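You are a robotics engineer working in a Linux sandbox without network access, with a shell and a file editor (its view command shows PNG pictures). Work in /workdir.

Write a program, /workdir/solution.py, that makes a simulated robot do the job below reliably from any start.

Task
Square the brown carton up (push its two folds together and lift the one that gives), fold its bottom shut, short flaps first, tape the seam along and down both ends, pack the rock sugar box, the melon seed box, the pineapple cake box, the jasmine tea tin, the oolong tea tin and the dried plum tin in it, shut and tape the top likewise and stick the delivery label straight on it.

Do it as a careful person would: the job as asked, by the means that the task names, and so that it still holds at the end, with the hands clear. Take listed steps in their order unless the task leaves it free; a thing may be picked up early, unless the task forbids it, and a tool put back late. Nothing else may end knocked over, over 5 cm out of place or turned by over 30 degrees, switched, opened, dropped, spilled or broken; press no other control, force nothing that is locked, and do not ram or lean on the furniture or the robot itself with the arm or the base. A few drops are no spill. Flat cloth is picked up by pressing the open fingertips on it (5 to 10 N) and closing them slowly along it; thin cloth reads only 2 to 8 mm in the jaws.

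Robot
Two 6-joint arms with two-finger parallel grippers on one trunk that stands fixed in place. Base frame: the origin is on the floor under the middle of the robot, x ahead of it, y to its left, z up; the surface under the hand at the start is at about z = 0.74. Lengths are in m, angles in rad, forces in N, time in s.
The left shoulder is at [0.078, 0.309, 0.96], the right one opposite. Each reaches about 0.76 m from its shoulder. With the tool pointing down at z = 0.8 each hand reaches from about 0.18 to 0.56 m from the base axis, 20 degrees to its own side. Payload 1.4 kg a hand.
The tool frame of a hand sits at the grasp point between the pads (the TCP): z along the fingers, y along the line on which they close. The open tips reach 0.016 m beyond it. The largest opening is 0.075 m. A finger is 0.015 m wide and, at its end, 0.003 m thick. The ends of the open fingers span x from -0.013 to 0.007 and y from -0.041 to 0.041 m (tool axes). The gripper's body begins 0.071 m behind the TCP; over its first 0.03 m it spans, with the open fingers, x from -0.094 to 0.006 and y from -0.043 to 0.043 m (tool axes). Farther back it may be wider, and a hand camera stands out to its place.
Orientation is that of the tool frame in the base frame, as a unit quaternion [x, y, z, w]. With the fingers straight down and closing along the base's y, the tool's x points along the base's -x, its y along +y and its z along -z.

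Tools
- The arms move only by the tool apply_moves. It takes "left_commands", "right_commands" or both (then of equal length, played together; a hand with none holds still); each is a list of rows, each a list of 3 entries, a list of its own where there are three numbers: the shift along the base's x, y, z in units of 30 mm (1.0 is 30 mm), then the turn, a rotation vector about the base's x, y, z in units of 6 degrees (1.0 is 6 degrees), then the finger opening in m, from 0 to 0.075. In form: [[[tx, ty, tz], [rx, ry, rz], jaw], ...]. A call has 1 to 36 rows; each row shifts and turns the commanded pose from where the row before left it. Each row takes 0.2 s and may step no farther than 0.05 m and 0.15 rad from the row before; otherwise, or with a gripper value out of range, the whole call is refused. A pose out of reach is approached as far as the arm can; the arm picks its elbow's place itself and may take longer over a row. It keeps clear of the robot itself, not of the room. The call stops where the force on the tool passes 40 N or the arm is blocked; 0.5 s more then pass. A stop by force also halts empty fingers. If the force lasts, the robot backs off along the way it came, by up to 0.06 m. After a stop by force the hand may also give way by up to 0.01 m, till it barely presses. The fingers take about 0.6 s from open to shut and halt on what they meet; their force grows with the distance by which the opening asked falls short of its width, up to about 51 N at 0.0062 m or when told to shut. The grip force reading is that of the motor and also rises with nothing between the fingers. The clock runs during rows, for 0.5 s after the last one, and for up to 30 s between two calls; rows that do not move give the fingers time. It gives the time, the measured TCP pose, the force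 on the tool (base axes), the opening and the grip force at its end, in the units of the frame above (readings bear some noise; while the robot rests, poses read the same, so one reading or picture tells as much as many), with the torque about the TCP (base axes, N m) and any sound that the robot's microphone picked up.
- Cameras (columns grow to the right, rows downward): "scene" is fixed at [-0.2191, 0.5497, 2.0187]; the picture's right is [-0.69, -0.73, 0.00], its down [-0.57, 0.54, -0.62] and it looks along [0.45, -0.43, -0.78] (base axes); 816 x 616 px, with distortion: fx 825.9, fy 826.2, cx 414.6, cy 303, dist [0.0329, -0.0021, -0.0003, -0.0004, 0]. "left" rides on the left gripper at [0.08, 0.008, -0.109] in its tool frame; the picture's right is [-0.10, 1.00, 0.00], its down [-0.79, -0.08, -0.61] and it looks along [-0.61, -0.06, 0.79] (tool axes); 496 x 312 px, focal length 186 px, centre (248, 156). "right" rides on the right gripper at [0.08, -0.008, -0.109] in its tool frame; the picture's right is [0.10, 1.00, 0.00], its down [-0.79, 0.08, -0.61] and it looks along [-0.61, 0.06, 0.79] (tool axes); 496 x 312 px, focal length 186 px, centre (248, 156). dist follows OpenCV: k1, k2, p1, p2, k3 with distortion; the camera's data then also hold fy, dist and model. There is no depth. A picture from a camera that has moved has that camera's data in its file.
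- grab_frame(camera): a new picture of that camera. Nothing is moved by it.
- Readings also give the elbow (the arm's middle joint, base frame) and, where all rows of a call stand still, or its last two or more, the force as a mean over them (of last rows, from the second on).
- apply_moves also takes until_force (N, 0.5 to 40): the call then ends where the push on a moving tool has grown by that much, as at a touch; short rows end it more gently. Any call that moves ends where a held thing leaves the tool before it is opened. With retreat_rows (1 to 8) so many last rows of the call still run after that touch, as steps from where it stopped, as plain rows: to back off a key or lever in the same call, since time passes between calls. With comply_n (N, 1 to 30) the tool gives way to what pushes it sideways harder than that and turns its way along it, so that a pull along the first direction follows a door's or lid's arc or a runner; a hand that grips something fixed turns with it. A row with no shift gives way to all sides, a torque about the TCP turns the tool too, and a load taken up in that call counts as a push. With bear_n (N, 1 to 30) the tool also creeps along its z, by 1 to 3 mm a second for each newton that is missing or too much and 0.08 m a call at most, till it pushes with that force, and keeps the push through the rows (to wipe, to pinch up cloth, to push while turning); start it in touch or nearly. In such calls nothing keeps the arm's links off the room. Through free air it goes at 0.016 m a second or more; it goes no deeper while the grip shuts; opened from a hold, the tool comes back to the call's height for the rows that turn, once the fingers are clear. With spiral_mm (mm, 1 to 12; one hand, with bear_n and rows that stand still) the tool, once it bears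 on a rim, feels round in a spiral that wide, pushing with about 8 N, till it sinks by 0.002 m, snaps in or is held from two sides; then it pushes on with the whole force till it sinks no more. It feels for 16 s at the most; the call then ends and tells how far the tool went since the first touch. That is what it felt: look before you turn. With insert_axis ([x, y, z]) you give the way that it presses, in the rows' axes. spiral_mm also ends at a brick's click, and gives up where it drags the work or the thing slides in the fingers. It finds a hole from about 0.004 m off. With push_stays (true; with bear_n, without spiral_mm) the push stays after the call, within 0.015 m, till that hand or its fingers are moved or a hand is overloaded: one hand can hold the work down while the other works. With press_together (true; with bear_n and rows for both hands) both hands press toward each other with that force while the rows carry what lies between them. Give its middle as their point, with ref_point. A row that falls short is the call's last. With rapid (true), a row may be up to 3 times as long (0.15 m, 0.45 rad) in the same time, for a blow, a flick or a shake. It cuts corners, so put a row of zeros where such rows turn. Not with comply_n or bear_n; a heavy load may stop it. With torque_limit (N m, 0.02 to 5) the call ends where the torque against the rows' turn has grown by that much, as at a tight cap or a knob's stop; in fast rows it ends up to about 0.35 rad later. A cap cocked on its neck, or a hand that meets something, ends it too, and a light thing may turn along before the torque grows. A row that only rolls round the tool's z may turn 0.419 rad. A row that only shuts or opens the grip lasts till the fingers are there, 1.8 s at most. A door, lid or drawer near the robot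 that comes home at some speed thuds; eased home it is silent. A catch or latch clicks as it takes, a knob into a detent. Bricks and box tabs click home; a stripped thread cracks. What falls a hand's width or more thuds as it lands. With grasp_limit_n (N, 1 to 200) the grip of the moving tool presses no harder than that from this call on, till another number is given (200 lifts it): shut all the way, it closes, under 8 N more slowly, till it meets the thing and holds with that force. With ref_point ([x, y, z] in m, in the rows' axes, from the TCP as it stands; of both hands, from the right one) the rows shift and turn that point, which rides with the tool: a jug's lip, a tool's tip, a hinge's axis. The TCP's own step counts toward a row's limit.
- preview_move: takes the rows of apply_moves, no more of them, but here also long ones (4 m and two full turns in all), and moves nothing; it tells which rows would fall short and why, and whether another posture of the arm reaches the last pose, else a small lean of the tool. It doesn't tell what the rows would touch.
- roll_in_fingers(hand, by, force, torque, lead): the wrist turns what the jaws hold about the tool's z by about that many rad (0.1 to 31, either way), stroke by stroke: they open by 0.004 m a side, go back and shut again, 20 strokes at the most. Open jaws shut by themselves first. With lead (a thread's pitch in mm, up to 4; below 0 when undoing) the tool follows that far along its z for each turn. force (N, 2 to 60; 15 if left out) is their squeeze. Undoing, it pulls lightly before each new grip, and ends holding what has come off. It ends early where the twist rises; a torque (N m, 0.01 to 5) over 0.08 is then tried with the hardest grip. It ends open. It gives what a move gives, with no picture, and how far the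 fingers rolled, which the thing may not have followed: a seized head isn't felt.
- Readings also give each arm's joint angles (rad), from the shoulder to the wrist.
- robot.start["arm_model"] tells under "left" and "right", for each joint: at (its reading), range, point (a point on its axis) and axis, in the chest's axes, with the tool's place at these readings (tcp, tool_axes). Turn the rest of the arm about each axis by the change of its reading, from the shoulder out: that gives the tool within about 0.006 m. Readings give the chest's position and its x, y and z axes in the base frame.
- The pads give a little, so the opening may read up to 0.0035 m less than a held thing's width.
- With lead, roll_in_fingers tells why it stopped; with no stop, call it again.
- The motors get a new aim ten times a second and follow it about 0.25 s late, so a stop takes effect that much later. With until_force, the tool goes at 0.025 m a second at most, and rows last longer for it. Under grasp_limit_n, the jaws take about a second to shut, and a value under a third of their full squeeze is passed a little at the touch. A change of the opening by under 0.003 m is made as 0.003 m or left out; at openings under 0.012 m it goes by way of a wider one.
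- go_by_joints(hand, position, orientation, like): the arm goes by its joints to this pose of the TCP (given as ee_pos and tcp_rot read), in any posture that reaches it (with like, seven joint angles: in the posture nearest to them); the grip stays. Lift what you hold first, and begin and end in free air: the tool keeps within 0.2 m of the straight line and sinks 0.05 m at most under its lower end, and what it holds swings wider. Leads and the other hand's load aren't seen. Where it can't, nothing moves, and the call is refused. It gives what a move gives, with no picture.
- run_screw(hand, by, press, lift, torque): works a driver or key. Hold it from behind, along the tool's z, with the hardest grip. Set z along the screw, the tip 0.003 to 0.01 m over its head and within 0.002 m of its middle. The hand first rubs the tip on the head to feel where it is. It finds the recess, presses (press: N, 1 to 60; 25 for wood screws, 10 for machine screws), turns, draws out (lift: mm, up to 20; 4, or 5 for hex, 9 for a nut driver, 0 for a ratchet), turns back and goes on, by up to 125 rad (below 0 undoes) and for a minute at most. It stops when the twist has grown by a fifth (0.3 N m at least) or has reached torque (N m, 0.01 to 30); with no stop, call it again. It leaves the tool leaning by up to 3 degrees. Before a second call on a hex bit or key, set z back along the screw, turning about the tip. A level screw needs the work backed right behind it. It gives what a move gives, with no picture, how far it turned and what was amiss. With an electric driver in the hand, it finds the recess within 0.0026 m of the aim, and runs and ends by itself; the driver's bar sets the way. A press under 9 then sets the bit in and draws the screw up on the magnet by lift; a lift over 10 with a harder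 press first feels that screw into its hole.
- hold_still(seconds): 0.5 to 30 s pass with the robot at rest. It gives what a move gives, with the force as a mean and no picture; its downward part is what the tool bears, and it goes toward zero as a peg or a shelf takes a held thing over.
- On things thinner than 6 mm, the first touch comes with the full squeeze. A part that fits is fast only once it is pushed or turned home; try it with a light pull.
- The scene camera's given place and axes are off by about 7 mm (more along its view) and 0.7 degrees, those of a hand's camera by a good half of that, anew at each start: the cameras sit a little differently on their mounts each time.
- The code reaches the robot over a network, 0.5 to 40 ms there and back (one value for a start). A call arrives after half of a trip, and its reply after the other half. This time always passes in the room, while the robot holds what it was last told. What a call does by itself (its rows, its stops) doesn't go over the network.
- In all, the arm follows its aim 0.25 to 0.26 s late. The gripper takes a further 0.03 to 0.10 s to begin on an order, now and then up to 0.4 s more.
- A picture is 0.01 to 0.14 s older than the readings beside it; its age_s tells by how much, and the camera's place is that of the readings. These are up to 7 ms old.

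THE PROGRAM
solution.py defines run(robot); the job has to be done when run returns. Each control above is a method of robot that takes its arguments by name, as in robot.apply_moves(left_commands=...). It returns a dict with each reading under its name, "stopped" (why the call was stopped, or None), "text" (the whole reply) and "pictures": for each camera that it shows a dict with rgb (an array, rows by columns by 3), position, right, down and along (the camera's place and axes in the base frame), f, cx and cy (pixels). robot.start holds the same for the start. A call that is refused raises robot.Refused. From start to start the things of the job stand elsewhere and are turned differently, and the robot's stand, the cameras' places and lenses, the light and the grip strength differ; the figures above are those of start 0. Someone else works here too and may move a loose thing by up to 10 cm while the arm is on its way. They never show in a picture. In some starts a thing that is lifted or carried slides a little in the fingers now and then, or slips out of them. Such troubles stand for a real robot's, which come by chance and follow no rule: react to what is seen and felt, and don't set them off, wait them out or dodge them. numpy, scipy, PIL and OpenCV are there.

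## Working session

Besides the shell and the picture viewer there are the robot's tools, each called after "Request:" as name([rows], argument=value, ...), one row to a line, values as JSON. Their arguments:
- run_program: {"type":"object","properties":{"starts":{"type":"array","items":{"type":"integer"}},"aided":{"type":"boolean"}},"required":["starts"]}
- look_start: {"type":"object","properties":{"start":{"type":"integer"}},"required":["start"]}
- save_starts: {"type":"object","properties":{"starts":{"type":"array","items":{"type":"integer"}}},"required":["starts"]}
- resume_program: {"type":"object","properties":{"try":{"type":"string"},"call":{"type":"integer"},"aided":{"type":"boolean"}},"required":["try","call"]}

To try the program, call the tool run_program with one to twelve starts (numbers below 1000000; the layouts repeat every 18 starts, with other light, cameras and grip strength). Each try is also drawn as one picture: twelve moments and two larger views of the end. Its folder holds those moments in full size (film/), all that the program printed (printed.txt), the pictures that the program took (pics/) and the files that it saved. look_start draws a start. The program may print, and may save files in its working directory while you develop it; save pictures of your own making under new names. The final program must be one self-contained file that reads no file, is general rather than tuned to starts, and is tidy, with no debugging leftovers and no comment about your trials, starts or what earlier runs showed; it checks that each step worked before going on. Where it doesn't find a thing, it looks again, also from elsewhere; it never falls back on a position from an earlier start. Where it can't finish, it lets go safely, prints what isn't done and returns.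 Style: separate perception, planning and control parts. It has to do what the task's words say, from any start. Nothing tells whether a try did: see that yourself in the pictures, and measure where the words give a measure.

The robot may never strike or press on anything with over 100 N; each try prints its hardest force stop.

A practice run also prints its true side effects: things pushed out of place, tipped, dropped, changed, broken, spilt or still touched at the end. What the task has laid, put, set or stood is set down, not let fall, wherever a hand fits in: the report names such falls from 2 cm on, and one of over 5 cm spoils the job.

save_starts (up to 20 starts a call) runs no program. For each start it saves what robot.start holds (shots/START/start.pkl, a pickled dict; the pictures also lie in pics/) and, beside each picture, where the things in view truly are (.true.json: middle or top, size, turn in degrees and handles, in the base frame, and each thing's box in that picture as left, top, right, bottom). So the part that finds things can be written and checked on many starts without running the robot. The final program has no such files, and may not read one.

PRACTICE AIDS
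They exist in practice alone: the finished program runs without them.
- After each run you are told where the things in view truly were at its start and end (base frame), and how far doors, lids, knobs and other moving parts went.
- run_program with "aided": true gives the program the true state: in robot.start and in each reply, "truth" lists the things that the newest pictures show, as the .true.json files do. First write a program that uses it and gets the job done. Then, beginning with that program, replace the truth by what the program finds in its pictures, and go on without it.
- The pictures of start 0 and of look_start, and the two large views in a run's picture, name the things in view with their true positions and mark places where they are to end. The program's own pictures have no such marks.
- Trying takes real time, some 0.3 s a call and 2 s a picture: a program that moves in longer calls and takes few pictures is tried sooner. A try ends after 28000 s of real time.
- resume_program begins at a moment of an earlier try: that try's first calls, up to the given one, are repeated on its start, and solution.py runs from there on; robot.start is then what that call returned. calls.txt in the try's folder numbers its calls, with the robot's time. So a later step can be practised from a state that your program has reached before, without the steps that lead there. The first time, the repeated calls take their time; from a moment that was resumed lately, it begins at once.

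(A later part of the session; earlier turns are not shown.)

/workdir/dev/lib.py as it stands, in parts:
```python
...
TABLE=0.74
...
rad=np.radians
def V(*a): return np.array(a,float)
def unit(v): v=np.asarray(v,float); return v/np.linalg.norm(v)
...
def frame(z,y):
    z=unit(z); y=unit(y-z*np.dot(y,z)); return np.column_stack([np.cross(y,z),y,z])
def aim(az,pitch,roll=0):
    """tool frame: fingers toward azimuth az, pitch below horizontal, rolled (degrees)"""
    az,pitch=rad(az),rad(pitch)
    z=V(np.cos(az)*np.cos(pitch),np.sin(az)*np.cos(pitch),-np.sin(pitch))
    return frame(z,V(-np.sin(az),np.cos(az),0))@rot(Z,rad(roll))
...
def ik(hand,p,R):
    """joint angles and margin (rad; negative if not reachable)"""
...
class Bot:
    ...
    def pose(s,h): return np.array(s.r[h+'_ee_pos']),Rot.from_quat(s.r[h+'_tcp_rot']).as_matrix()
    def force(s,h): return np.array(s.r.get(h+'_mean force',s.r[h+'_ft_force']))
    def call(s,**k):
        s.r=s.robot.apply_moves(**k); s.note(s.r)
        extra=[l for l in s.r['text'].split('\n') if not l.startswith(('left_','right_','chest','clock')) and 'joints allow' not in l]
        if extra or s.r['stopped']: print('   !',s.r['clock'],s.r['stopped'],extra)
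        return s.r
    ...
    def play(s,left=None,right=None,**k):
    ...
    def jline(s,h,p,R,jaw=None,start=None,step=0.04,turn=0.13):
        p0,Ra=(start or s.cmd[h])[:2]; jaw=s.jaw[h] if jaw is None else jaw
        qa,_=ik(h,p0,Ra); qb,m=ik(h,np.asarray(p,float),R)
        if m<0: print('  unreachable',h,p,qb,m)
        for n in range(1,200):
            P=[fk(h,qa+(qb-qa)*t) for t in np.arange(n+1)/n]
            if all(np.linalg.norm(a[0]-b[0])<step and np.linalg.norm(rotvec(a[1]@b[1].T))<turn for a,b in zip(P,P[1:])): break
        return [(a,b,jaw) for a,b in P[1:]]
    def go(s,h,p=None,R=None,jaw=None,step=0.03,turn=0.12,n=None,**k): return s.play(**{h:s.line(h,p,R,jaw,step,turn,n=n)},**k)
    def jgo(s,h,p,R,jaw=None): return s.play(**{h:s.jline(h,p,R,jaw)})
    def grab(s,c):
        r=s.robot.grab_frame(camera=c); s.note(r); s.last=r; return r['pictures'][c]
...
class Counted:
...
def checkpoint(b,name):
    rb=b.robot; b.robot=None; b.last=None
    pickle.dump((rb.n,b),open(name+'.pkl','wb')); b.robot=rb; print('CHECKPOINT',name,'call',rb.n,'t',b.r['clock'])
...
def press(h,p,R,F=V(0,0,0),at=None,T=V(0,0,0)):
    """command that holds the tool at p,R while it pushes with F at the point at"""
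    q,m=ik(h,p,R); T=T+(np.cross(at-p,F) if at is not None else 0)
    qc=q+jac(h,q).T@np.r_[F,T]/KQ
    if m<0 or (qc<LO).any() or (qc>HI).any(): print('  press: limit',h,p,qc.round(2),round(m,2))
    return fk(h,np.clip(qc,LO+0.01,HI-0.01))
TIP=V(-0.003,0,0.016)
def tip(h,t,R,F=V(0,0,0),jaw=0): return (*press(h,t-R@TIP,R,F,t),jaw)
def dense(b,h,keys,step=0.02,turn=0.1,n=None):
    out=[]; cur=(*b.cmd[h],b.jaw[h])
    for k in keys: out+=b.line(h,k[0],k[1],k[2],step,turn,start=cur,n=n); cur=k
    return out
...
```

View /workdir/v/a.png

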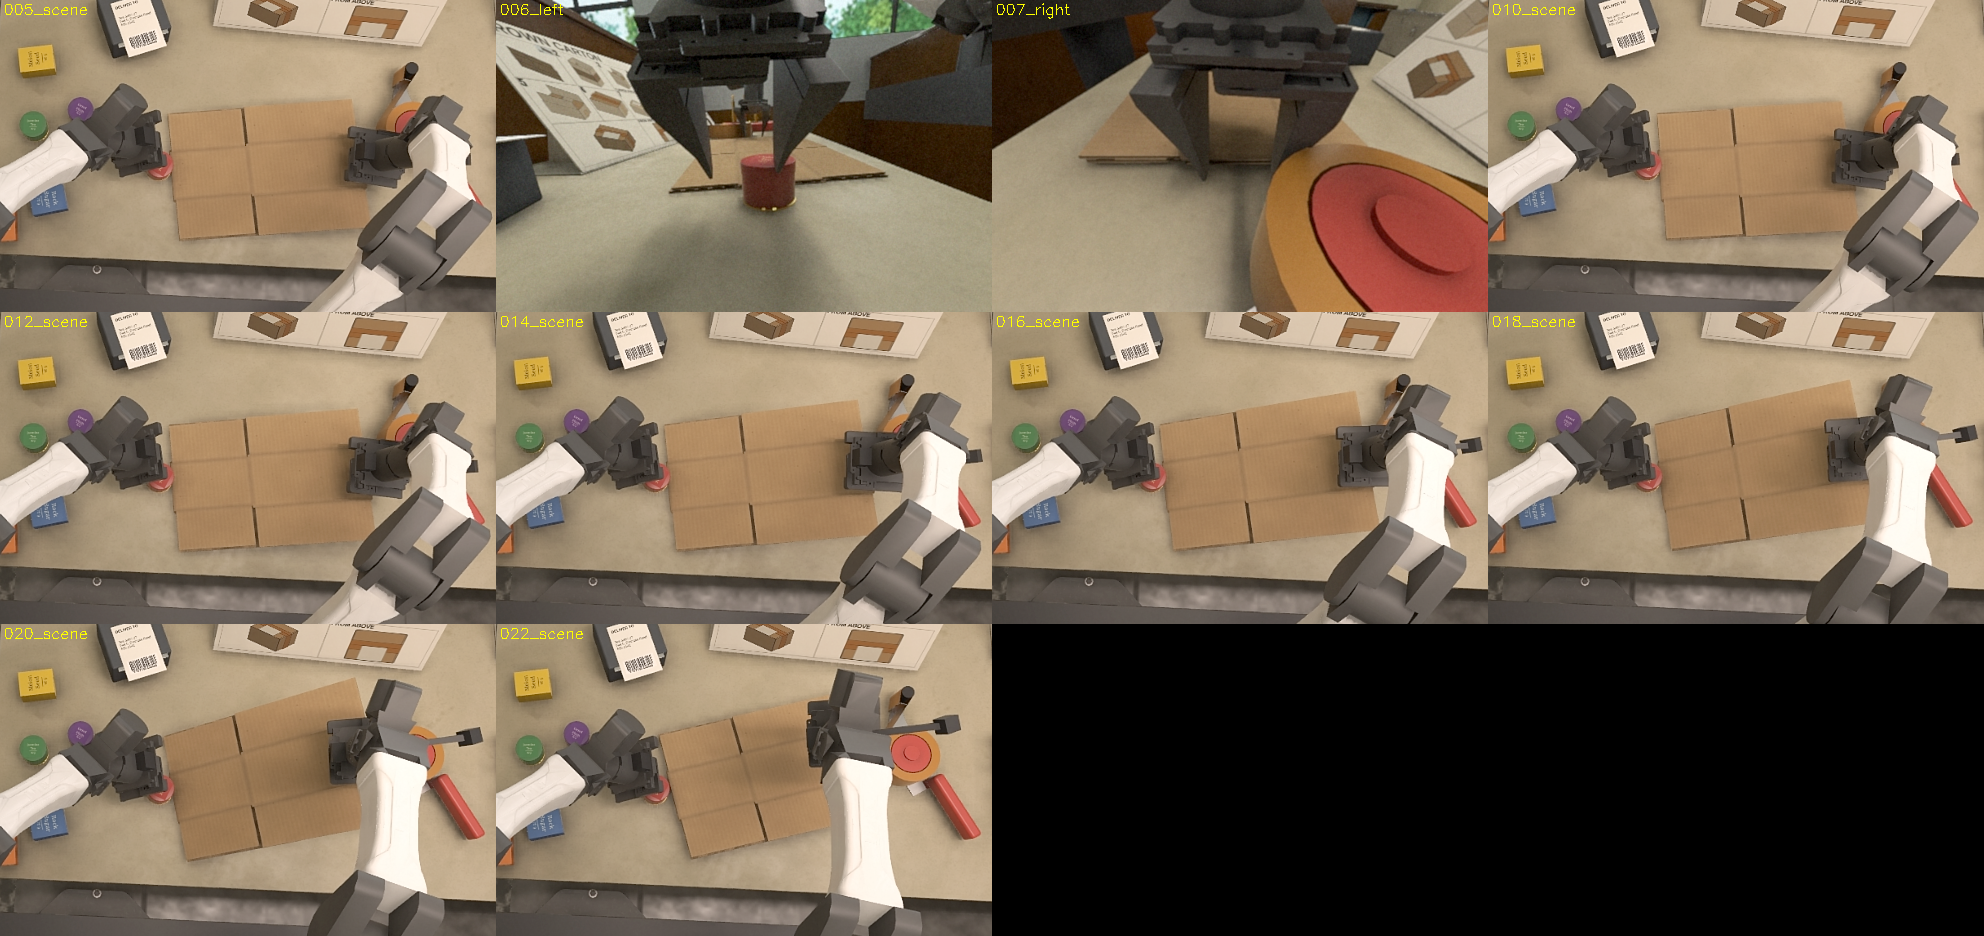

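```bash
cd /workdir; cat > solution.py <<'E'
import sys; sys.path.insert(0,'/workdir/dev')
from lib import *
def run(robot):
    b=Bot(Counted(robot))
    b.jgo('right',V(0.3,-0.5,0.93),aim(-40,85)); b.grab('scene')
    for pl,pr in ((55,75),(45,55)):
        c=b.truth['brown carton']; yaw=c['yaw']
        e=V(np.cos(rad(yaw)),np.sin(rad(yaw)),0); A=V(*c['centre'])-0.11*e; A[2]=TABLE; B=A+0.22*e; C=A+0.37*e
        RL=aim(yaw,pl,-90+25); RR=aim(yaw+180,pr,-90); J=0
        RL=aim(yaw,pl,90)
        print(ik('left',A,RL),ik('right',C,RR))
        b.play(left=b.jline('left',A-0.03*e+0.07*Z,RL,J),right=b.jline('right',C+0.03*e+0.07*Z,RR,J))
        b.play(left=dense(b,'left',[tip('left',A-0.025*e,RL,-1.5*Z,J)]),right=dense(b,'right',[tip('right',C+0.025*e,RR,-1.5*Z,J)]))
        b.grab('left'); b.grab('right')
        for F,dz in ((5,-0.008),(12,-0.005),(18,0),(22,0.005),(26,0.008),(30,0.012),(30,0.025)):
            ok=b.play(left=dense(b,'left',[tip('left',A-0.005*e,RL,-1.5*Z+F*e,J)],n=5),right=dense(b,'right',[tip('right',C+0.005*e+dz*Z,RR,-F*e,J)],n=5))
            print(F,b.force('left'),b.force('right'),b.pose('right')[0],b.truth['brown carton left wall']['now'],b.truth['brown carton']['tilt'])
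            if not ok or b.truth['brown carton left wall']['now']>5: break
        b.grab('left'); b.grab('right'); b.grab('scene')
        if b.truth['brown carton left wall']['now']>5: break
        b.play(left=dense(b,'left',[tip('left',A-0.02*e,RL,-1*Z,J)],n=8),right=dense(b,'right',[tip('right',C+0.02*e,RR,-1*Z,J)],n=8))
E
```

```text
(no output)
```

Request:
run_program(starts=[15], aided=true)

```text
start 15: the program ran to its end; ended at 18 s after 20 calls; force stops 2, the hardest at 40 N; side effects: none; picture: runs/010_start15/film.png
truly, at the start (base frame, m): brown carton middle [0.382, -0.215, 0.742], turned -75.0 degrees; rock sugar box middle [0.395, 0.12, 0.758], turned -60.0 degrees; brown carton inside top [0.339, -0.226, 0.818], turned -75.0 degrees; melon seed box middle [0.454, -0.004, 0.759], turned 178.0 degrees; pineapple cake box middle [0.618, 0.006, 0.755], turned 69.0 degrees; jasmine tea tin middle [0.359, 0.032, 0.76], turned 62.0 degrees; oolong tea tin middle [0.622, 0.103, 0.76], turned 25.0 degrees; dried plum tin middle [0.531, 0.14, 0.757], turned 54.0 degrees; delivery label middle [0.617, -0.142, 0.815], turned -89.0 degrees; brown carton left wall middle [0.373, -0.181, 0.748], turned to 2.0 degrees (shut 90.0, open 0.0); brown carton left bottom flap middle [0.291, -0.202, 0.748], turned to 0.0 degrees (shut 90.0, open 0.0); brown carton front bottom flap middle [0.296, -0.237, 0.742], turned to 0.0 degrees (shut 90.0, open 0.0); brown carton left top flap middle [0.456, -0.159, 0.748], turned to 0.0 degrees (shut 90.0, open 0.0); brown carton front top flap middle [0.468, -0.192, 0.742], turned to 0.0 degrees (shut 90.0, open 0.0); brown carton back wall middle [0.42, -0.36, 0.751], turned to 178.0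 degrees (shut 90.0, open 0.0); brown carton back bottom flap middle [0.334, -0.382, 0.751], turned to 0.0 degrees (shut 90.0, open 0.0)
truly, at the end (base frame, m): brown carton middle [0.382, -0.212, 0.742], turned -75.0 degrees; rock sugar box middle [0.395, 0.12, 0.758], turned -60.0 degrees; brown carton inside top [0.338, -0.224, 0.818], turned -75.0 degrees; melon seed box middle [0.454, -0.004, 0.759], turned 178.0 degrees; pineapple cake box middle [0.618, 0.006, 0.755], turned 69.0 degrees; jasmine tea tin middle [0.359, 0.032, 0.76], turned 62.0 degrees; oolong tea tin middle [0.622, 0.103, 0.76], turned 25.0 degrees; dried plum tin middle [0.531, 0.14, 0.757], turned 54.0 degrees; delivery label middle [0.617, -0.142, 0.815], turned -89.0 degrees; brown carton right wall middle [0.429, -0.392, 0.744], turned to 2.0 degrees (shut 90.0, open 0.0); brown carton left wall middle [0.373, -0.179, 0.748], turned to 2.0 degrees (shut 90.0, open 0.0); brown carton right top flap middle [0.511, -0.37, 0.744], turned to -0.0 degrees (shut 90.0, open 0.0); brown carton left top flap middle [0.455, -0.157, 0.748], turned to 0.0 degrees (shut 90.0, open 0.0); brown carton back wall middle [0.42, -0.357, 0.751], turned to 178.0 degrees (shut 90.0, open 0.0); red tape gun middle [0.507, -0.611, 0.769], turned -21.0 degrees; brown carton left bottom flap middle [0.29, -0.2, 0.748], turned to 0.0 degrees (shut 90.0, open 0.0)
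truly, parts that move: brown carton left wall turns from 90 (shut) to 0 (open) degrees: 2 at the start, 2 to 2 on the way, 2 at the end; brown carton left bottom flap turns from 90 (shut) to 0 (open) degrees: 0 at the start, 0 to 0 on the way, 0 at the end; brown carton front bottom flap turns from 90 (shut) to 0 (open) degrees: 0 at the start, 0 to 0 on the way, 0 at the end; brown carton left top flap turns from 90 (shut) to 0 (open) degrees: 0 at the start, 0 to 0 on the way, 0 at the end; brown carton front top flap turns from 90 (shut) to 0 (open) degrees: 0 at the start, 0 to 0 on the way, 0 at the end; brown carton back wall turns from 90 (shut) to 0 (open) degrees: 178 at the start, 178 to 178 on the way, 178 at the end; brown carton back bottom flap turns from 90 (shut) to 0 (open) degrees: 0 at the start, 0 to 0 on the way, 0 at the end; brown carton back top flap turns from 90 (shut) to 0 (open) degrees: 0 at the start, 0 to 0 on the way, 0 at the end
4)) (array([-0.5493,  0.9151,  1.5209,  0.8975,  1.3916,  2.3132]), np.float64(-0.25416210058339406))
  unreachable right [ 0.4571 -0.4951  0.81  ] [-0.5961  0.8622  1.3075  1.1719  1.4007  2.2666] -0.20758068874200486
   ! 6.2 None ['right hand out of reach, approached as far as the arm can: row 17 (row 17: joint 6 at its end (1 is at the shoulder); short by 0.007 m and 0.087 rad)']
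  press: limit right [ 0.4597 -0.4935  0.7555] [-0.59  0.97  1.35  1.02  1.41  2.27] -0.21
  press: limit right [ 0.4546 -0.4742  0.7475] [-0.54  0.94  1.48  1.04  1.34  2.28] -0.24
   ! 10.4 stopped in row 5 (left hand): the force on the tool passed its limit at 40 N (the readings are from after the stop); the commanded pose is now the measured one ['stops so far: 1, the hardest at 40 N', 'stopped in row 5 (left hand): the force on the tool passed its limit at 40 N (the readings are from after the stop); the commanded pose is now the measured one']
5 [-0.4 -0.1  0.3] [-0.5  0.8  0. ] [ 0.4519 -0.4768  0.7615] 2.0 0
  press: limit right [ 0.4584 -0.4887  0.7555] [-0.58  0.96  1.38  1.01  1.4   2.28] -0.22
   ! 12.7 None ['stops so far: 1, the hardest at 40 N']
(array([ 0.9423,  0.8277,  2.1016, -0.5387,  1.3145, -1.836 ]), np.float64(0.22302216758580928)) (array([-0.6227,  1.2075,  1.0654,  1.3651,  1.1988,  2.1618]), np.float64(-0.10280539001444566))
  unreachable right [ 0.4571 -0.4921  0.81  ] [-0.6622  1.2201  0.7494  1.6817  1.2179  2.1248] -0.1457311005165307
   ! 13.7 None ['right hand out of reach, approached as far as the arm can: row 2 (row 2: joint 6 at its end (1 is at the shoulder); short by 0.007 m and 0.052 rad)', 'stops so far: 1, the hardest at 40 N']
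  press: limit right [ 0.461  -0.4954  0.7531] [-0.66  1.36  0.71  1.57  1.23  2.13] -0.07
   ! 15.1 None ['stops so far: 1, the hardest at 40 N']
  press: limit right [ 0.4559 -0.4761  0.7451] [-0.62  1.27  0.94  1.54  1.17  2.13] -0.09
   ! 16.2 stopped in row 3 (left hand): the force on the tool passed its limit at 40 N (the readings are from after the stop); the commanded pose is now the measured one ['stops so far: 2, the hardest at 40 N', 'stopped in row 3 (left hand): the force on the tool passed its limit at 40 N (the readings are from after the stop); the commanded pose is now the measured one']
5 [0.2 0.5 0.3] [ 1.2 -1.9  0.7] [ 0.4647 -0.4958  0.7635] 2.0 0
  press: limit right [ 0.4597 -0.4905  0.7531] [-0.66  1.33  0.77  1.54  1.22  2.13] -0.07
   ! 18.5 None ['stops so far: 2, the hardest at 40 N']
```

```bash
cd /workdir; python3 dev/mont.py $(ls runs/010*/pics/*.png | grep -v 000_|tail -n +2|head -8)  -c 4 -s 1 -k 250,140,746,452
```

```text
(no output)
```

View /workdir/v/a.png

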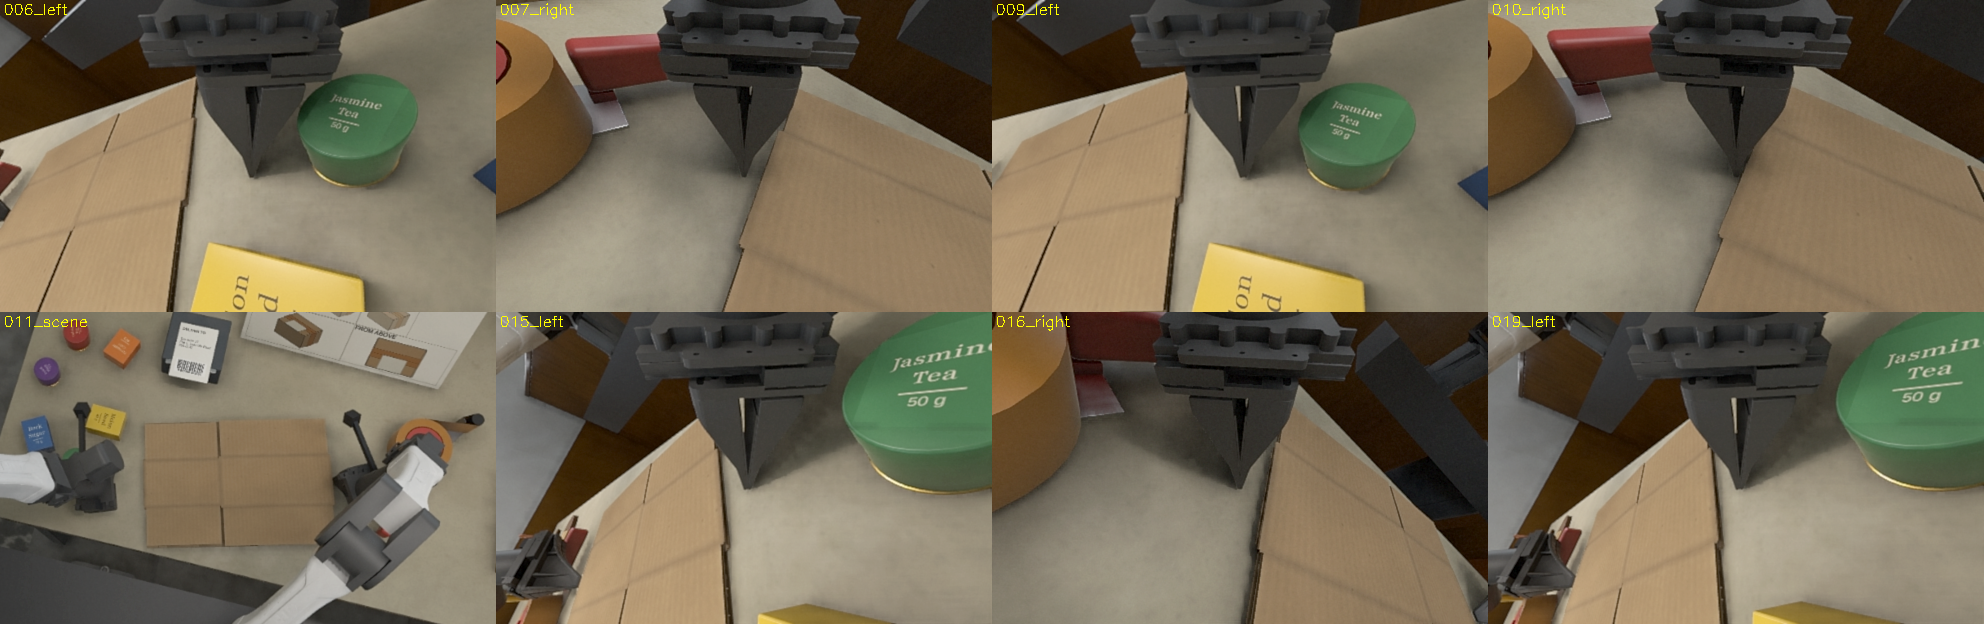

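```bash
cd /workdir
cat > solution.py <<'E'
import sys; sys.path.insert(0,'/workdir/dev')
from lib import *
def run(robot):
    b=Bot(Counted(robot))
    b.jgo('right',V(0.3,-0.5,0.93),aim(-40,85)); b.grab('scene')
    for pl,pr in ((60,65),(60,90),(75,50)):
        c=b.truth['brown carton']; yaw=c['yaw']
        e=V(np.cos(rad(yaw)),np.sin(rad(yaw)),0); A=V(*c['centre'])-0.11*e; A[2]=TABLE; B=A+0.22*e; C=A+0.37*e
        RL=aim(yaw,pl,-90); RR=aim(yaw+180,pr,90); J=0
        b.play(left=b.jline('left',A-0.015*e+0.07*Z,RL,J),right=b.jline('right',C+0.03*e+0.07*Z,RR,J))
        b.play(left=dense(b,'left',[tip('left',A-0.015*e,RL,-3*Z,J)]),right=dense(b,'right',[tip('right',C+0.025*e,RR,-2*Z,J)]))
        b.grab('left'); b.grab('right')
        tl=b.pose('left')[0]+b.pose('left')[1]@TIP; tr=b.pose('right')[0]+b.pose('right')[1]@TIP; print(tl-A,tr-C)
        C=C-0.012*e; C[2]=tr[2]+0.004
        b.play(right=dense(b,'right',[tip('right',C+0.037*e,RR,0*Z,J)],n=2))
        for F,dz in ((3,0),(10,0),(15,0.003),(20,0.005),(25,0.008),(30,0.012),(30,0.025)):
            ok=b.play(left=dense(b,'left',[tip('left',tl,RL,-(3+F/3)*Z+F*e/2,J)],n=5),right=dense(b,'right',[tip('right',C+0.005*e+dz*Z,RR,-F*e,J)],n=5))
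            print(F,b.force('left'),b.force('right'),b.pose('right')[0],b.truth['brown carton left wall']['now'],b.truth['brown carton']['tilt'])
            if not ok or b.truth['brown carton left wall']['now']>5: break
        b.grab('left'); b.grab('right'); b.grab('scene')
        if b.truth['brown carton left wall']['now']>5: break
        b.play(left=dense(b,'left',[tip('left',tl,RL,-1*Z,J)],n=8),right=dense(b,'right',[tip('right',C+0.02*e,RR,0*Z,J)],n=8))
    b.go('left',n=1); b.v=(A,e,tl,RL,C,RR); checkpoint(b,'a')
E
```

```text
(no output)
```

Request:
run_program(starts=[15], aided=true)

```text
start 15: the program ran to its end; ended at 58 s after 51 calls; force stops 0; side effects: tp jasmine is still touched; picture: runs/011_start15/film.png
truly, at the start (base frame, m): brown carton middle [0.382, -0.215, 0.742], turned -75.0 degrees; rock sugar box middle [0.395, 0.12, 0.758], turned -60.0 degrees; brown carton inside top [0.339, -0.226, 0.818], turned -75.0 degrees; melon seed box middle [0.454, -0.004, 0.759], turned 178.0 degrees; pineapple cake box middle [0.618, 0.006, 0.755], turned 69.0 degrees; jasmine tea tin middle [0.359, 0.032, 0.76], turned 62.0 degrees; oolong tea tin middle [0.622, 0.103, 0.76], turned 25.0 degrees; dried plum tin middle [0.531, 0.14, 0.757], turned 54.0 degrees; delivery label middle [0.617, -0.142, 0.815], turned -89.0 degrees; brown carton left wall middle [0.373, -0.181, 0.748], turned to 2.0 degrees (shut 90.0, open 0.0); brown carton left bottom flap middle [0.291, -0.202, 0.748], turned to 0.0 degrees (shut 90.0, open 0.0); brown carton front bottom flap middle [0.296, -0.237, 0.742], turned to 0.0 degrees (shut 90.0, open 0.0); brown carton left top flap middle [0.456, -0.159, 0.748], turned to 0.0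 degrees (shut 90.0, open 0.0); brown carton front top flap middle [0.468, -0.192, 0.742], turned to 0.0 degrees (shut 90.0, open 0.0); brown carton back wall middle [0.42, -0.36, 0.751], turned to 178.0 degrees (shut 90.0, open 0.0); brown carton back bottom flap middle [0.334, -0.382, 0.751], turned to 0.0 degrees (shut 90.0, open 0.0)
truly, at the end (base frame, m): brown carton middle [0.304, -0.059, 0.742], turned -72.0 degrees; rock sugar box middle [0.395, 0.12, 0.758], turned -60.0 degrees; brown carton inside top [0.262, -0.073, 0.818], turned -72.0 degrees; melon seed box middle [0.458, 0.043, 0.759], turned 148.0 degrees; pineapple cake box middle [0.618, 0.006, 0.755], turned 69.0 degrees; jasmine tea tin middle [0.254, 0.127, 0.76], turned 76.0 degrees; oolong tea tin middle [0.622, 0.103, 0.76], turned 25.0 degrees; dried plum tin middle [0.531, 0.14, 0.757], turned 54.0 degrees; delivery label middle [0.617, -0.142, 0.815], turned -89.0 degrees; brown carton right wall middle [0.361, -0.235, 0.744], turned to 2.0 degrees (shut 90.0, open 0.0); brown carton left wall middle [0.293, -0.025, 0.748], turned to 2.0 degrees (shut 90.0, open 0.0); brown carton right bottom flap middle [0.28, -0.261, 0.744], turned to -0.1 degrees (shut 90.0, open 0.0); brown carton back wall middle [0.35, -0.202, 0.751], turned to 178.0 degrees (shut 90.0, open 0.0); brown carton left bottom flap middle [0.213, -0.051, 0.748], turned to 0.0 degrees (shut 90.0, open 0.0); brown carton left top flap middle [0.374, 0.001, 0.748], turned to 0.0 degrees (shut 90.0, open 0.0); brown carton back bottom flap middle [0.266, -0.229, 0.751], turned to 0.1 degrees (shut 90.0, open 0.0)
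truly, parts that move: brown carton left wall turns from 90 (shut) to 0 (open) degrees: 2 at the start, 2 to 2.1 on the way, 2 at the end; brown carton left bottom flap turns from 90 (shut) to 0 (open) degrees: 0 at the start, 0 to 0 on the way, 0 at the end; brown carton front bottom flap turns from 90 (shut) to 0 (open) degrees: 0 at the start, 0 to 0.1 on the way, 0.1 at the end; brown carton left top flap turns from 90 (shut) to 0 (open) degrees: 0 at the start, 0 to 0 on the way, 0 at the end; brown carton front top flap turns from 90 (shut) to 0 (open) degrees: 0 at the start, 0 to 0.1 on the way, 0.1 at the end; brown carton back wall turns from 90 (shut) to 0 (open) degrees: 178 at the start, 178 to 178 on the way, 178 at the end; brown carton back bottom flap turns from 90 (shut) to 0 (open) degrees: 0 at the start, 0 to 0.1 on the way, 0.1 at the end; brown carton back top flap turns from 90 (shut) to 0 (open) degrees: 0 at the start, 0 to 0.1 on the way, 0.1 at the end
0.7671] 2.0 0
  press: limit right [ 0.4463 -0.4667  0.7656] [-0.4   1.31  0.74  1.68  1.05 -0.72] 0.09
15 [0.4 0.3 0.1] [ 2.  -1.6 -0.2] [ 0.4438 -0.4044  0.768 ] 2.0 0
  press: limit right [ 0.4463 -0.4667  0.7676] [-0.38  1.32  0.75  1.76  0.99 -0.7 ] 0.09
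20 [ 0.7 -0.2  0. ] [ 0.4 -0.6  0.1] [ 0.4473 -0.3855  0.767 ] 2.0 0
  press: limit right [ 0.4463 -0.4667  0.7706] [-0.36  1.32  0.76  1.85  0.92 -0.68] 0.08
25 [0.1 0.3 0.1] [-1.2  0.8  1.3] [ 0.4517 -0.3665  0.7693] 2.0 0
  press: limit right [ 0.4463 -0.4667  0.7746] [-0.34  1.33  0.77  1.94  0.86 -0.66] 0.07
30 [ 0.4 -0.1  0.1] [ 0.6 -0.7 -0.2] [ 0.4563 -0.3459  0.7759] 2.0 0
  press: limit right [ 0.4463 -0.4667  0.7876] [-0.34  1.31  0.74  1.97  0.86 -0.66] 0.03
30 [ 0.4 -0.3  0. ] [ 0.7  0.4 -0.5] [ 0.4614 -0.347   0.781 ] 2.0 0
  press: limit right [ 0.4502 -0.4812  0.7626] [-0.49  1.41  0.48  1.56  1.26 -0.8 ] -0.03
   ! 25.8 None ["left hand out of reach, approached as far as the arm can: row 4 (row 4: the arm would meet the robot's body; short by 0.017 m and 0.017 rad)"]
[ 0.0081 -0.0077  0.0367] [ 0.0092 -0.0237 -0.0016]
3 [-0.6 -0.1  5.3] [ 2.1 -2.9  1. ] [ 0.421  -0.3429  0.7548] 2.0 0
10 [-0.7  3.2  9.4] [ 3.3 -7.4  0.5] [ 0.4157 -0.3383  0.7545] 2.0 0
15 [-2.2  7.  14.1] [  3.3 -11.7   0.2] [ 0.4087 -0.333   0.7557] 2.0 0
20 [-2.6  9.5 13.2] [  5.3 -13.6  -0.8] [ 0.3995 -0.3245  0.7567] 2.0 0
25 [-4.5 11.7 16.4] [  6.4 -17.5  -0.8] [ 0.3905 -0.3165  0.7589] 2.0 0
30 [-4.1 15.6 19.5] [  7.  -21.   -1.5] [ 0.3767 -0.3062  0.7626] 2.0 1
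30 [-5.2 16.3 22.1] [  7.9 -21.   -1.1] [ 0.3745 -0.3059  0.7756] 2.1 3
   ! 43.2 None ["left hand out of reach, approached as far as the arm can: row 2 (row 2: the arm would meet the robot's body; short by 0.005 m and 0.0 rad)"]
[-0.0182  0.0376  0.0036] [ 0.0089 -0.0177  0.0238]
3 [0.1 0.  1.5] [-1.4  0.4 -0.8] [ 0.3787 -0.3114  0.7805] 2.0 0
10 [-2.   1.2  2.6] [ 0.9 -1.2 -0.5] [ 0.366  -0.2869  0.7969] 2.0 0
15 [ 0.7 -0.6  0.3] [-0.3 -0.6 -0.1] [ 0.3589 -0.27    0.8108] 2.0 0
20 [-0.9  0.6  0.5] [ 1.  -0.4 -0.3] [ 0.3509 -0.2528  0.8231] 2.0 0
25 [-1.2  0.   0.1] [-1.3  0.1  1.1] [ 0.3439 -0.2372  0.8392] 2.0 0
  press: limit right [ 0.3875 -0.3193  0.792 ] [-0.15  0.97  1.5   1.55  0.63 -0.61] 0.32
30 [ 0.4 -0.3 -0.7] [-0.8 -0.6  0.4] [ 0.3431 -0.2241  0.8508] 2.0 0
  press: limit right [ 0.3875 -0.3193  0.805 ] [-0.15  0.94  1.49  1.58  0.63 -0.61] 0.29
30 [ 0.2  0.6 -0.5] [-1.   0.4  1.1] [ 0.3474 -0.2243  0.8593] 2.0 0
CHECKPOINT a call 51 t 58.5
```

```bash
cd /workdir; head -12 runs/011*/printed.txt | cut -c1-200; python3 dev/mont.py $(ls runs/011*/pics/*.png | grep -v 000_|tail -n +2|head -8)  -c 4 -s 1 -k 250,140,746,452
```

```text
  unreachable right [ 0.4571 -0.4951  0.81  ] [-0.5027  1.436   0.2402  1.7777  1.2608 -0.8136] -0.2416547171480823
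   ! 4.2 None ['right hand out of reach, approached as far as the arm can: row 7 (row 7: joint 4 at its end (1 is at the shoulder); short by 0.021 m and 0.105 rad)']
  press: limit right [ 0.4546 -0.4976  0.7545] [-0.51  1.55  0.24  1.65  1.27 -0.82] -0.14
[0.0238 0.0015 0.0469] [ 0.0163 -0.0386  0.0041]
  press: limit right [ 0.4546 -0.4976  0.7626] [-0.51  1.53  0.24  1.69  1.26 -0.82] -0.15
3 [-1.1  1.5  0.5] [ 0.8 -1.2 -0.3] [ 0.4447 -0.4577  0.7659] 2.0 0
  press: limit right [ 0.4463 -0.4667  0.7626] [-0.42  1.31  0.73  1.59  1.12 -0.74] 0.1
10 [-0.1 -0.1  0.7] [-2.1  0.7  0.7] [ 0.4397 -0.423   0.7671] 2.0 0
  press: limit right [ 0.4463 -0.4667  0.7656] [-0.4   1.31  0.74  1.68  1.05 -0.72] 0.09
15 [0.4 0.3 0.1] [ 2.  -1.6 -0.2] [ 0.4438 -0.4044  0.768 ] 2.0 0
  press: limit right [ 0.4463 -0.4667  0.7676] [-0.38  1.32  0.75  1.76  0.99 -0.7 ] 0.09
20 [ 0.7 -0.2  0. ] [ 0.4 -0.6  0.1] [ 0.4473 -0.3855  0.767 ] 2.0 0
```

View /workdir/v/a.png

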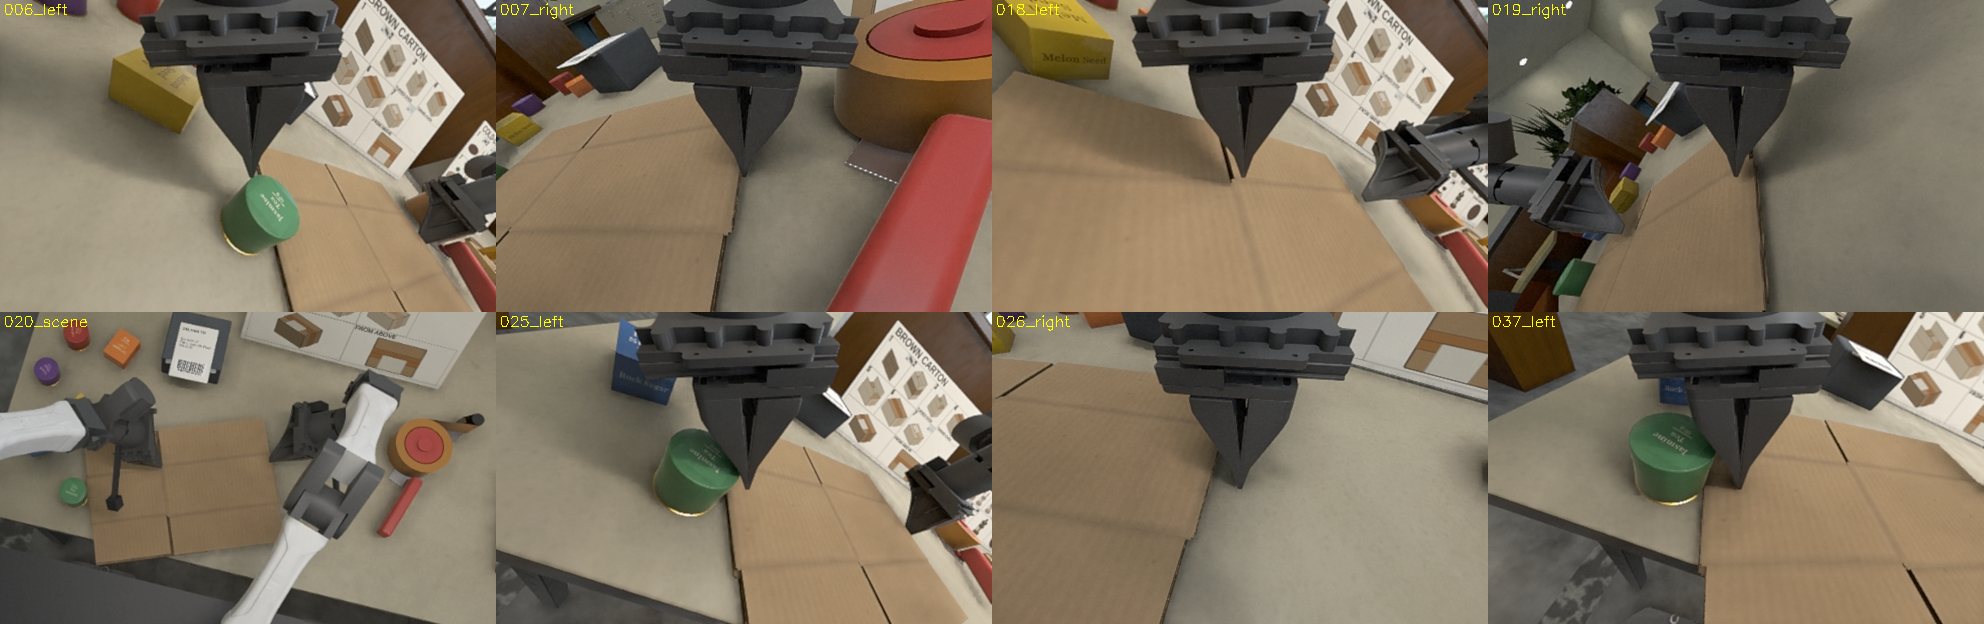

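```bash
cd /workdir; python3 - <<'E'
s=open('dev/lib.py').read()
s=s.replace("if m<0: print('  unreachable',h,p,qb,m)","if m<0: raise ValueError(f'unreachable {h} {p} {qb} {m}')")
s=s.replace("print('  press: limit',h,p,qc.round(2),round(m,2))","raise ValueError(f'press limit {h} {p} {qc.round(2)} {m:.2f}')")
s=s.replace("and 'joints allow' not in l]","and 'joints allow' not in l and 'stops so far' not in l and l!=s.r['stopped']]")
s+='''
def lean(d,a,out=0,y=None):
    """fingers down, leaning by a degrees toward the level direction d, by out toward +x; closing along d (or y)"""
    n=np.cross(Z,d); n=n*np.sign(n[0])
    z=unit(-Z+np.tan(rad(a))*d+np.tan(rad(out))*n); y=d if y is None else y
    R=frame(z,y)
    return R if R[0,0]<0 else frame(z,-y)
def tipof(b,h): p,R=b.pose(h); return p+R@TIP
'''
open('dev/lib.py','w').write(s)
E
cat > solution.py <<'E'
import sys; sys.path.insert(0,'/workdir/dev')
from lib import *
def run(robot):
    b=Bot(Counted(robot))
    c=b.truth['brown carton']; yaw=c['yaw']
    e=V(np.cos(rad(yaw)),np.sin(rad(yaw)),0); A=V(*c['centre'])-0.11*e; A[2]=TABLE; B=A+0.22*e; C=A+0.37*e
    RL=lean(e,25,10); J=0
    b.play(left=b.jline('left',A-0.012*e+0.15*Z,lean(e,35,25),J),right=b.jline('right',C+0.03*e+0.15*Z,lean(-e,0,15),J))
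    b.go('left',A-0.012*e+0.07*Z,RL)
    b.play(left=dense(b,'left',[tip('left',A-0.012*e,RL,-3*Z,J)])); tl=tipof(b,'left'); print(tl-A)
    for pr in (20,0,35):
        RR=lean(-e,pr,20)
        b.go('right',C+0.03*e+0.05*Z,RR)
        b.play(right=dense(b,'right',[tip('right',C+0.025*e,RR,-2*Z,J)])); tr=tipof(b,'right'); print(tr-C)
        C1=C-0.008*e; C1[2]=tr[2]+0.004
        b.play(right=dense(b,'right',[tip('right',C1+0.033*e,RR,0*Z,J)],n=2))
        for F,dz in ((3,0),(12,0),(20,0.002),(26,0.005),(30,0.012),(30,0.025)):
            ok=b.play(left=dense(b,'left',[tip('left',tl,RL,-(3+F/3)*Z+F*e*0.7,J)],n=5),right=dense(b,'right',[tip('right',C1+0.005*e+dz*Z,RR,-F*e,J)],n=5))
            print(F,b.force('left'),b.force('right'),b.pose('right')[0],b.truth['brown carton left wall']['now'],b.truth['brown carton']['tilt'])
            if not ok or b.truth['brown carton left wall']['now']>5: break
        b.grab('left'); b.grab('right')
        if b.truth['brown carton left wall']['now']>5: break
        b.play(left=dense(b,'left',[tip('left',tl,RL,-3*Z,J)],n=8),right=dense(b,'right',[tip('right',C1+0.02*e+0.005*Z,RR,0*Z,J)],n=8))
    b.go('left',n=1); b.v=(A,e,tl,RL,C1,RR); checkpoint(b,'a')
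E
```

```text
(no output)
```

Request:
run_program(starts=[0], aided=true)

```text
start 0: the program ran to its end; ended at 33 s after 26 calls; force stops 1, the hardest at 40 N; side effects: tea carton is still touched; tea carton back is still touched; picture: runs/012_start0/film.png
truly, at the start (base frame, m): brown carton middle [0.411, -0.158, 0.742], turned -86.0 degrees; rock sugar box middle [0.603, 0.145, 0.758], turned 8.0 degrees; brown carton inside top [0.366, -0.162, 0.818], turned -86.0 degrees; melon seed box middle [0.45, 0.15, 0.759], turned 157.0 degrees; pineapple cake box middle [0.66, -0.007, 0.755], turned -118.0 degrees; jasmine tea tin middle [0.34, 0.171, 0.76], turned -101.0 degrees; oolong tea tin middle [0.47, 0.046, 0.76], turned 104.0 degrees; dried plum tin middle [0.544, 0.015, 0.757], turned -81.0 degrees; delivery label middle [0.629, -0.14, 0.815], turned -90.0 degrees; brown carton front bottom flap middle [0.322, -0.165, 0.742], turned to 0.0 degrees (shut 90.0, open 0.0); brown carton left bottom flap middle [0.324, -0.13, 0.748], turned to 0.0 degrees (shut 90.0, open 0.0); brown carton back bottom flap middle [0.333, -0.314, 0.751], turned to 0.0 degrees (shut 90.0, open 0.0); brown carton left wall middle [0.408, -0.123, 0.748], turned to 2.0 degrees (shut 90.0, open 0.0); brown carton back wall middle [0.422, -0.308, 0.751], turned to 178.0 degrees (shut 90.0, open 0.0); brown carton front top flap middle [0.5, -0.152, 0.742], turned to 0.0 degrees (shut 90.0, open 0.0); brown carton left top flap middle [0.493, -0.117, 0.748], turned to 0.0 degrees (shut 90.0, open 0.0)
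truly, at the end (base frame, m): brown carton middle [0.408, -0.138, 0.742], turned -87.0 degrees; rock sugar box middle [0.603, 0.145, 0.758], turned 8.0 degrees; brown carton inside top [0.363, -0.14, 0.818], turned -87.0 degrees; melon seed box middle [0.45, 0.15, 0.759], turned 157.0 degrees; pineapple cake box middle [0.66, -0.007, 0.755], turned -118.0 degrees; jasmine tea tin middle [0.34, 0.171, 0.76], turned -101.0 degrees; oolong tea tin middle [0.47, 0.046, 0.76], turned 104.0 degrees; dried plum tin middle [0.544, 0.015, 0.757], turned -81.0 degrees; delivery label middle [0.629, -0.14, 0.815], turned -90.0 degrees; brown carton right wall middle [0.416, -0.322, 0.751], turned to 6.8 degrees (shut 90.0, open 0.0); brown carton left wall middle [0.406, -0.102, 0.754], turned to 6.8 degrees (shut 90.0, open 0.0); brown carton left bottom flap middle [0.321, -0.106, 0.754], turned to 0.0 degrees (shut 90.0, open 0.0); brown carton right bottom flap middle [0.331, -0.326, 0.751], turned to -0.1 degrees (shut 90.0, open 0.0); brown carton back wall middle [0.414, -0.286, 0.763], turned to 173.2 degrees (shut 90.0, open 0.0); brown carton left top flap middle [0.491, -0.098, 0.754], turned to 0.0 degrees (shut 90.0, open 0.0); brown carton back bottom flap middle [0.326, -0.29, 0.763], turned to 0.1 degrees (shut 90.0, open 0.0)
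truly, parts that move: brown carton front bottom flap turns from 90 (shut) to 0 (open) degrees: 0 at the start, 0 to 0 on the way, -0 at the end; brown carton left bottom flap turns from 90 (shut) to 0 (open) degrees: 0 at the start, 0 to 0 on the way, 0 at the end; brown carton back bottom flap turns from 90 (shut) to 0 (open) degrees: 0 at the start, 0 to 0.1 on the way, 0.1 at the end; brown carton left wall turns from 90 (shut) to 0 (open) degrees: 2 at the start, 2 to 6.8 on the way, 6.8 at the end; brown carton back wall turns from 90 (shut) to 0 (open) degrees: 178 at the start, 173.2 to 178 on the way, 173.2 at the end; brown carton front top flap turns from 90 (shut) to 0 (open) degrees: 0 at the start, 0 to 0 on the way, -0 at the end; brown carton left top flap turns from 90 (shut) to 0 (open) degrees: 0 at the start, 0 to 0 on the way, 0 at the end; brown carton back top flap turns from 90 (shut) to 0 (open) degrees: 0 at the start, 0 to 0 on the way, 0 at the end
[-0.0071  0.0166  0.0028]
[ 0.0018 -0.0248  0.0059]
3 [0.  2.3 4.2] [ 1.1 -1.3 -0.2] [ 0.4145 -0.4079  0.7625] 2.0 0
12 [-2.1  7.4  7.3] [ 0.1 -8.5 -0.3] [ 0.4126 -0.4036  0.7634] 2.0 0
20 [-0.7 12.4 10. ] [  1.6 -17.6  -0.2] [ 0.412  -0.401   0.7644] 2.0 0
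26 [-1.6 18.4 10.7] [  1.2 -21.8   0.7] [ 0.4095 -0.3984  0.7678] 2.0 1
30 [-0.2 19.1 12.5] [  0.6 -25.4  -0.2] [ 0.408  -0.3953  0.7758] 2.0 2
30 [-1.5 21.6 13.8] [  2.6 -25.8   0.7] [ 0.4079 -0.395   0.7887] 2.0 4
   ! 23.4 stopped in row 3 (right hand): the force on the tool passed its limit at 40 N (the readings are from after the stop); the commanded pose is now the measured one []
[-0.0012 -0.0248  0.0047]
3 [ 0.8  0.5 -0.3] [ 0.7 -3.5 -0.2] [ 0.4164 -0.4056  0.7593] 2.0 0
12 [-2.4  8.8  4.1] [  1.4 -11.   -0.1] [ 0.4138 -0.401   0.7585] 2.0 0
20 [-1.9 14.4  8.2] [  2.  -17.9   0. ] [ 0.4122 -0.3979  0.7593] 2.0 0
26 [-1.7 18.2 10.5] [  2.  -22.5   0.7] [ 0.4101 -0.3945  0.7614] 3.4 0
30 [-2.8 22.1 11.1] [  2.5 -25.7   2.4] [ 0.4098 -0.3916  0.7698] 6.7 0
CHECKPOINT a call 26 t 32.6
```

```bash
cd /workdir; python3 dev/mont.py $(ls runs/012*/pics/*.png | grep -v 000_|head -4)  -c 4 -s 1 -k 250,140,746,452
```

```text
(no output)
```

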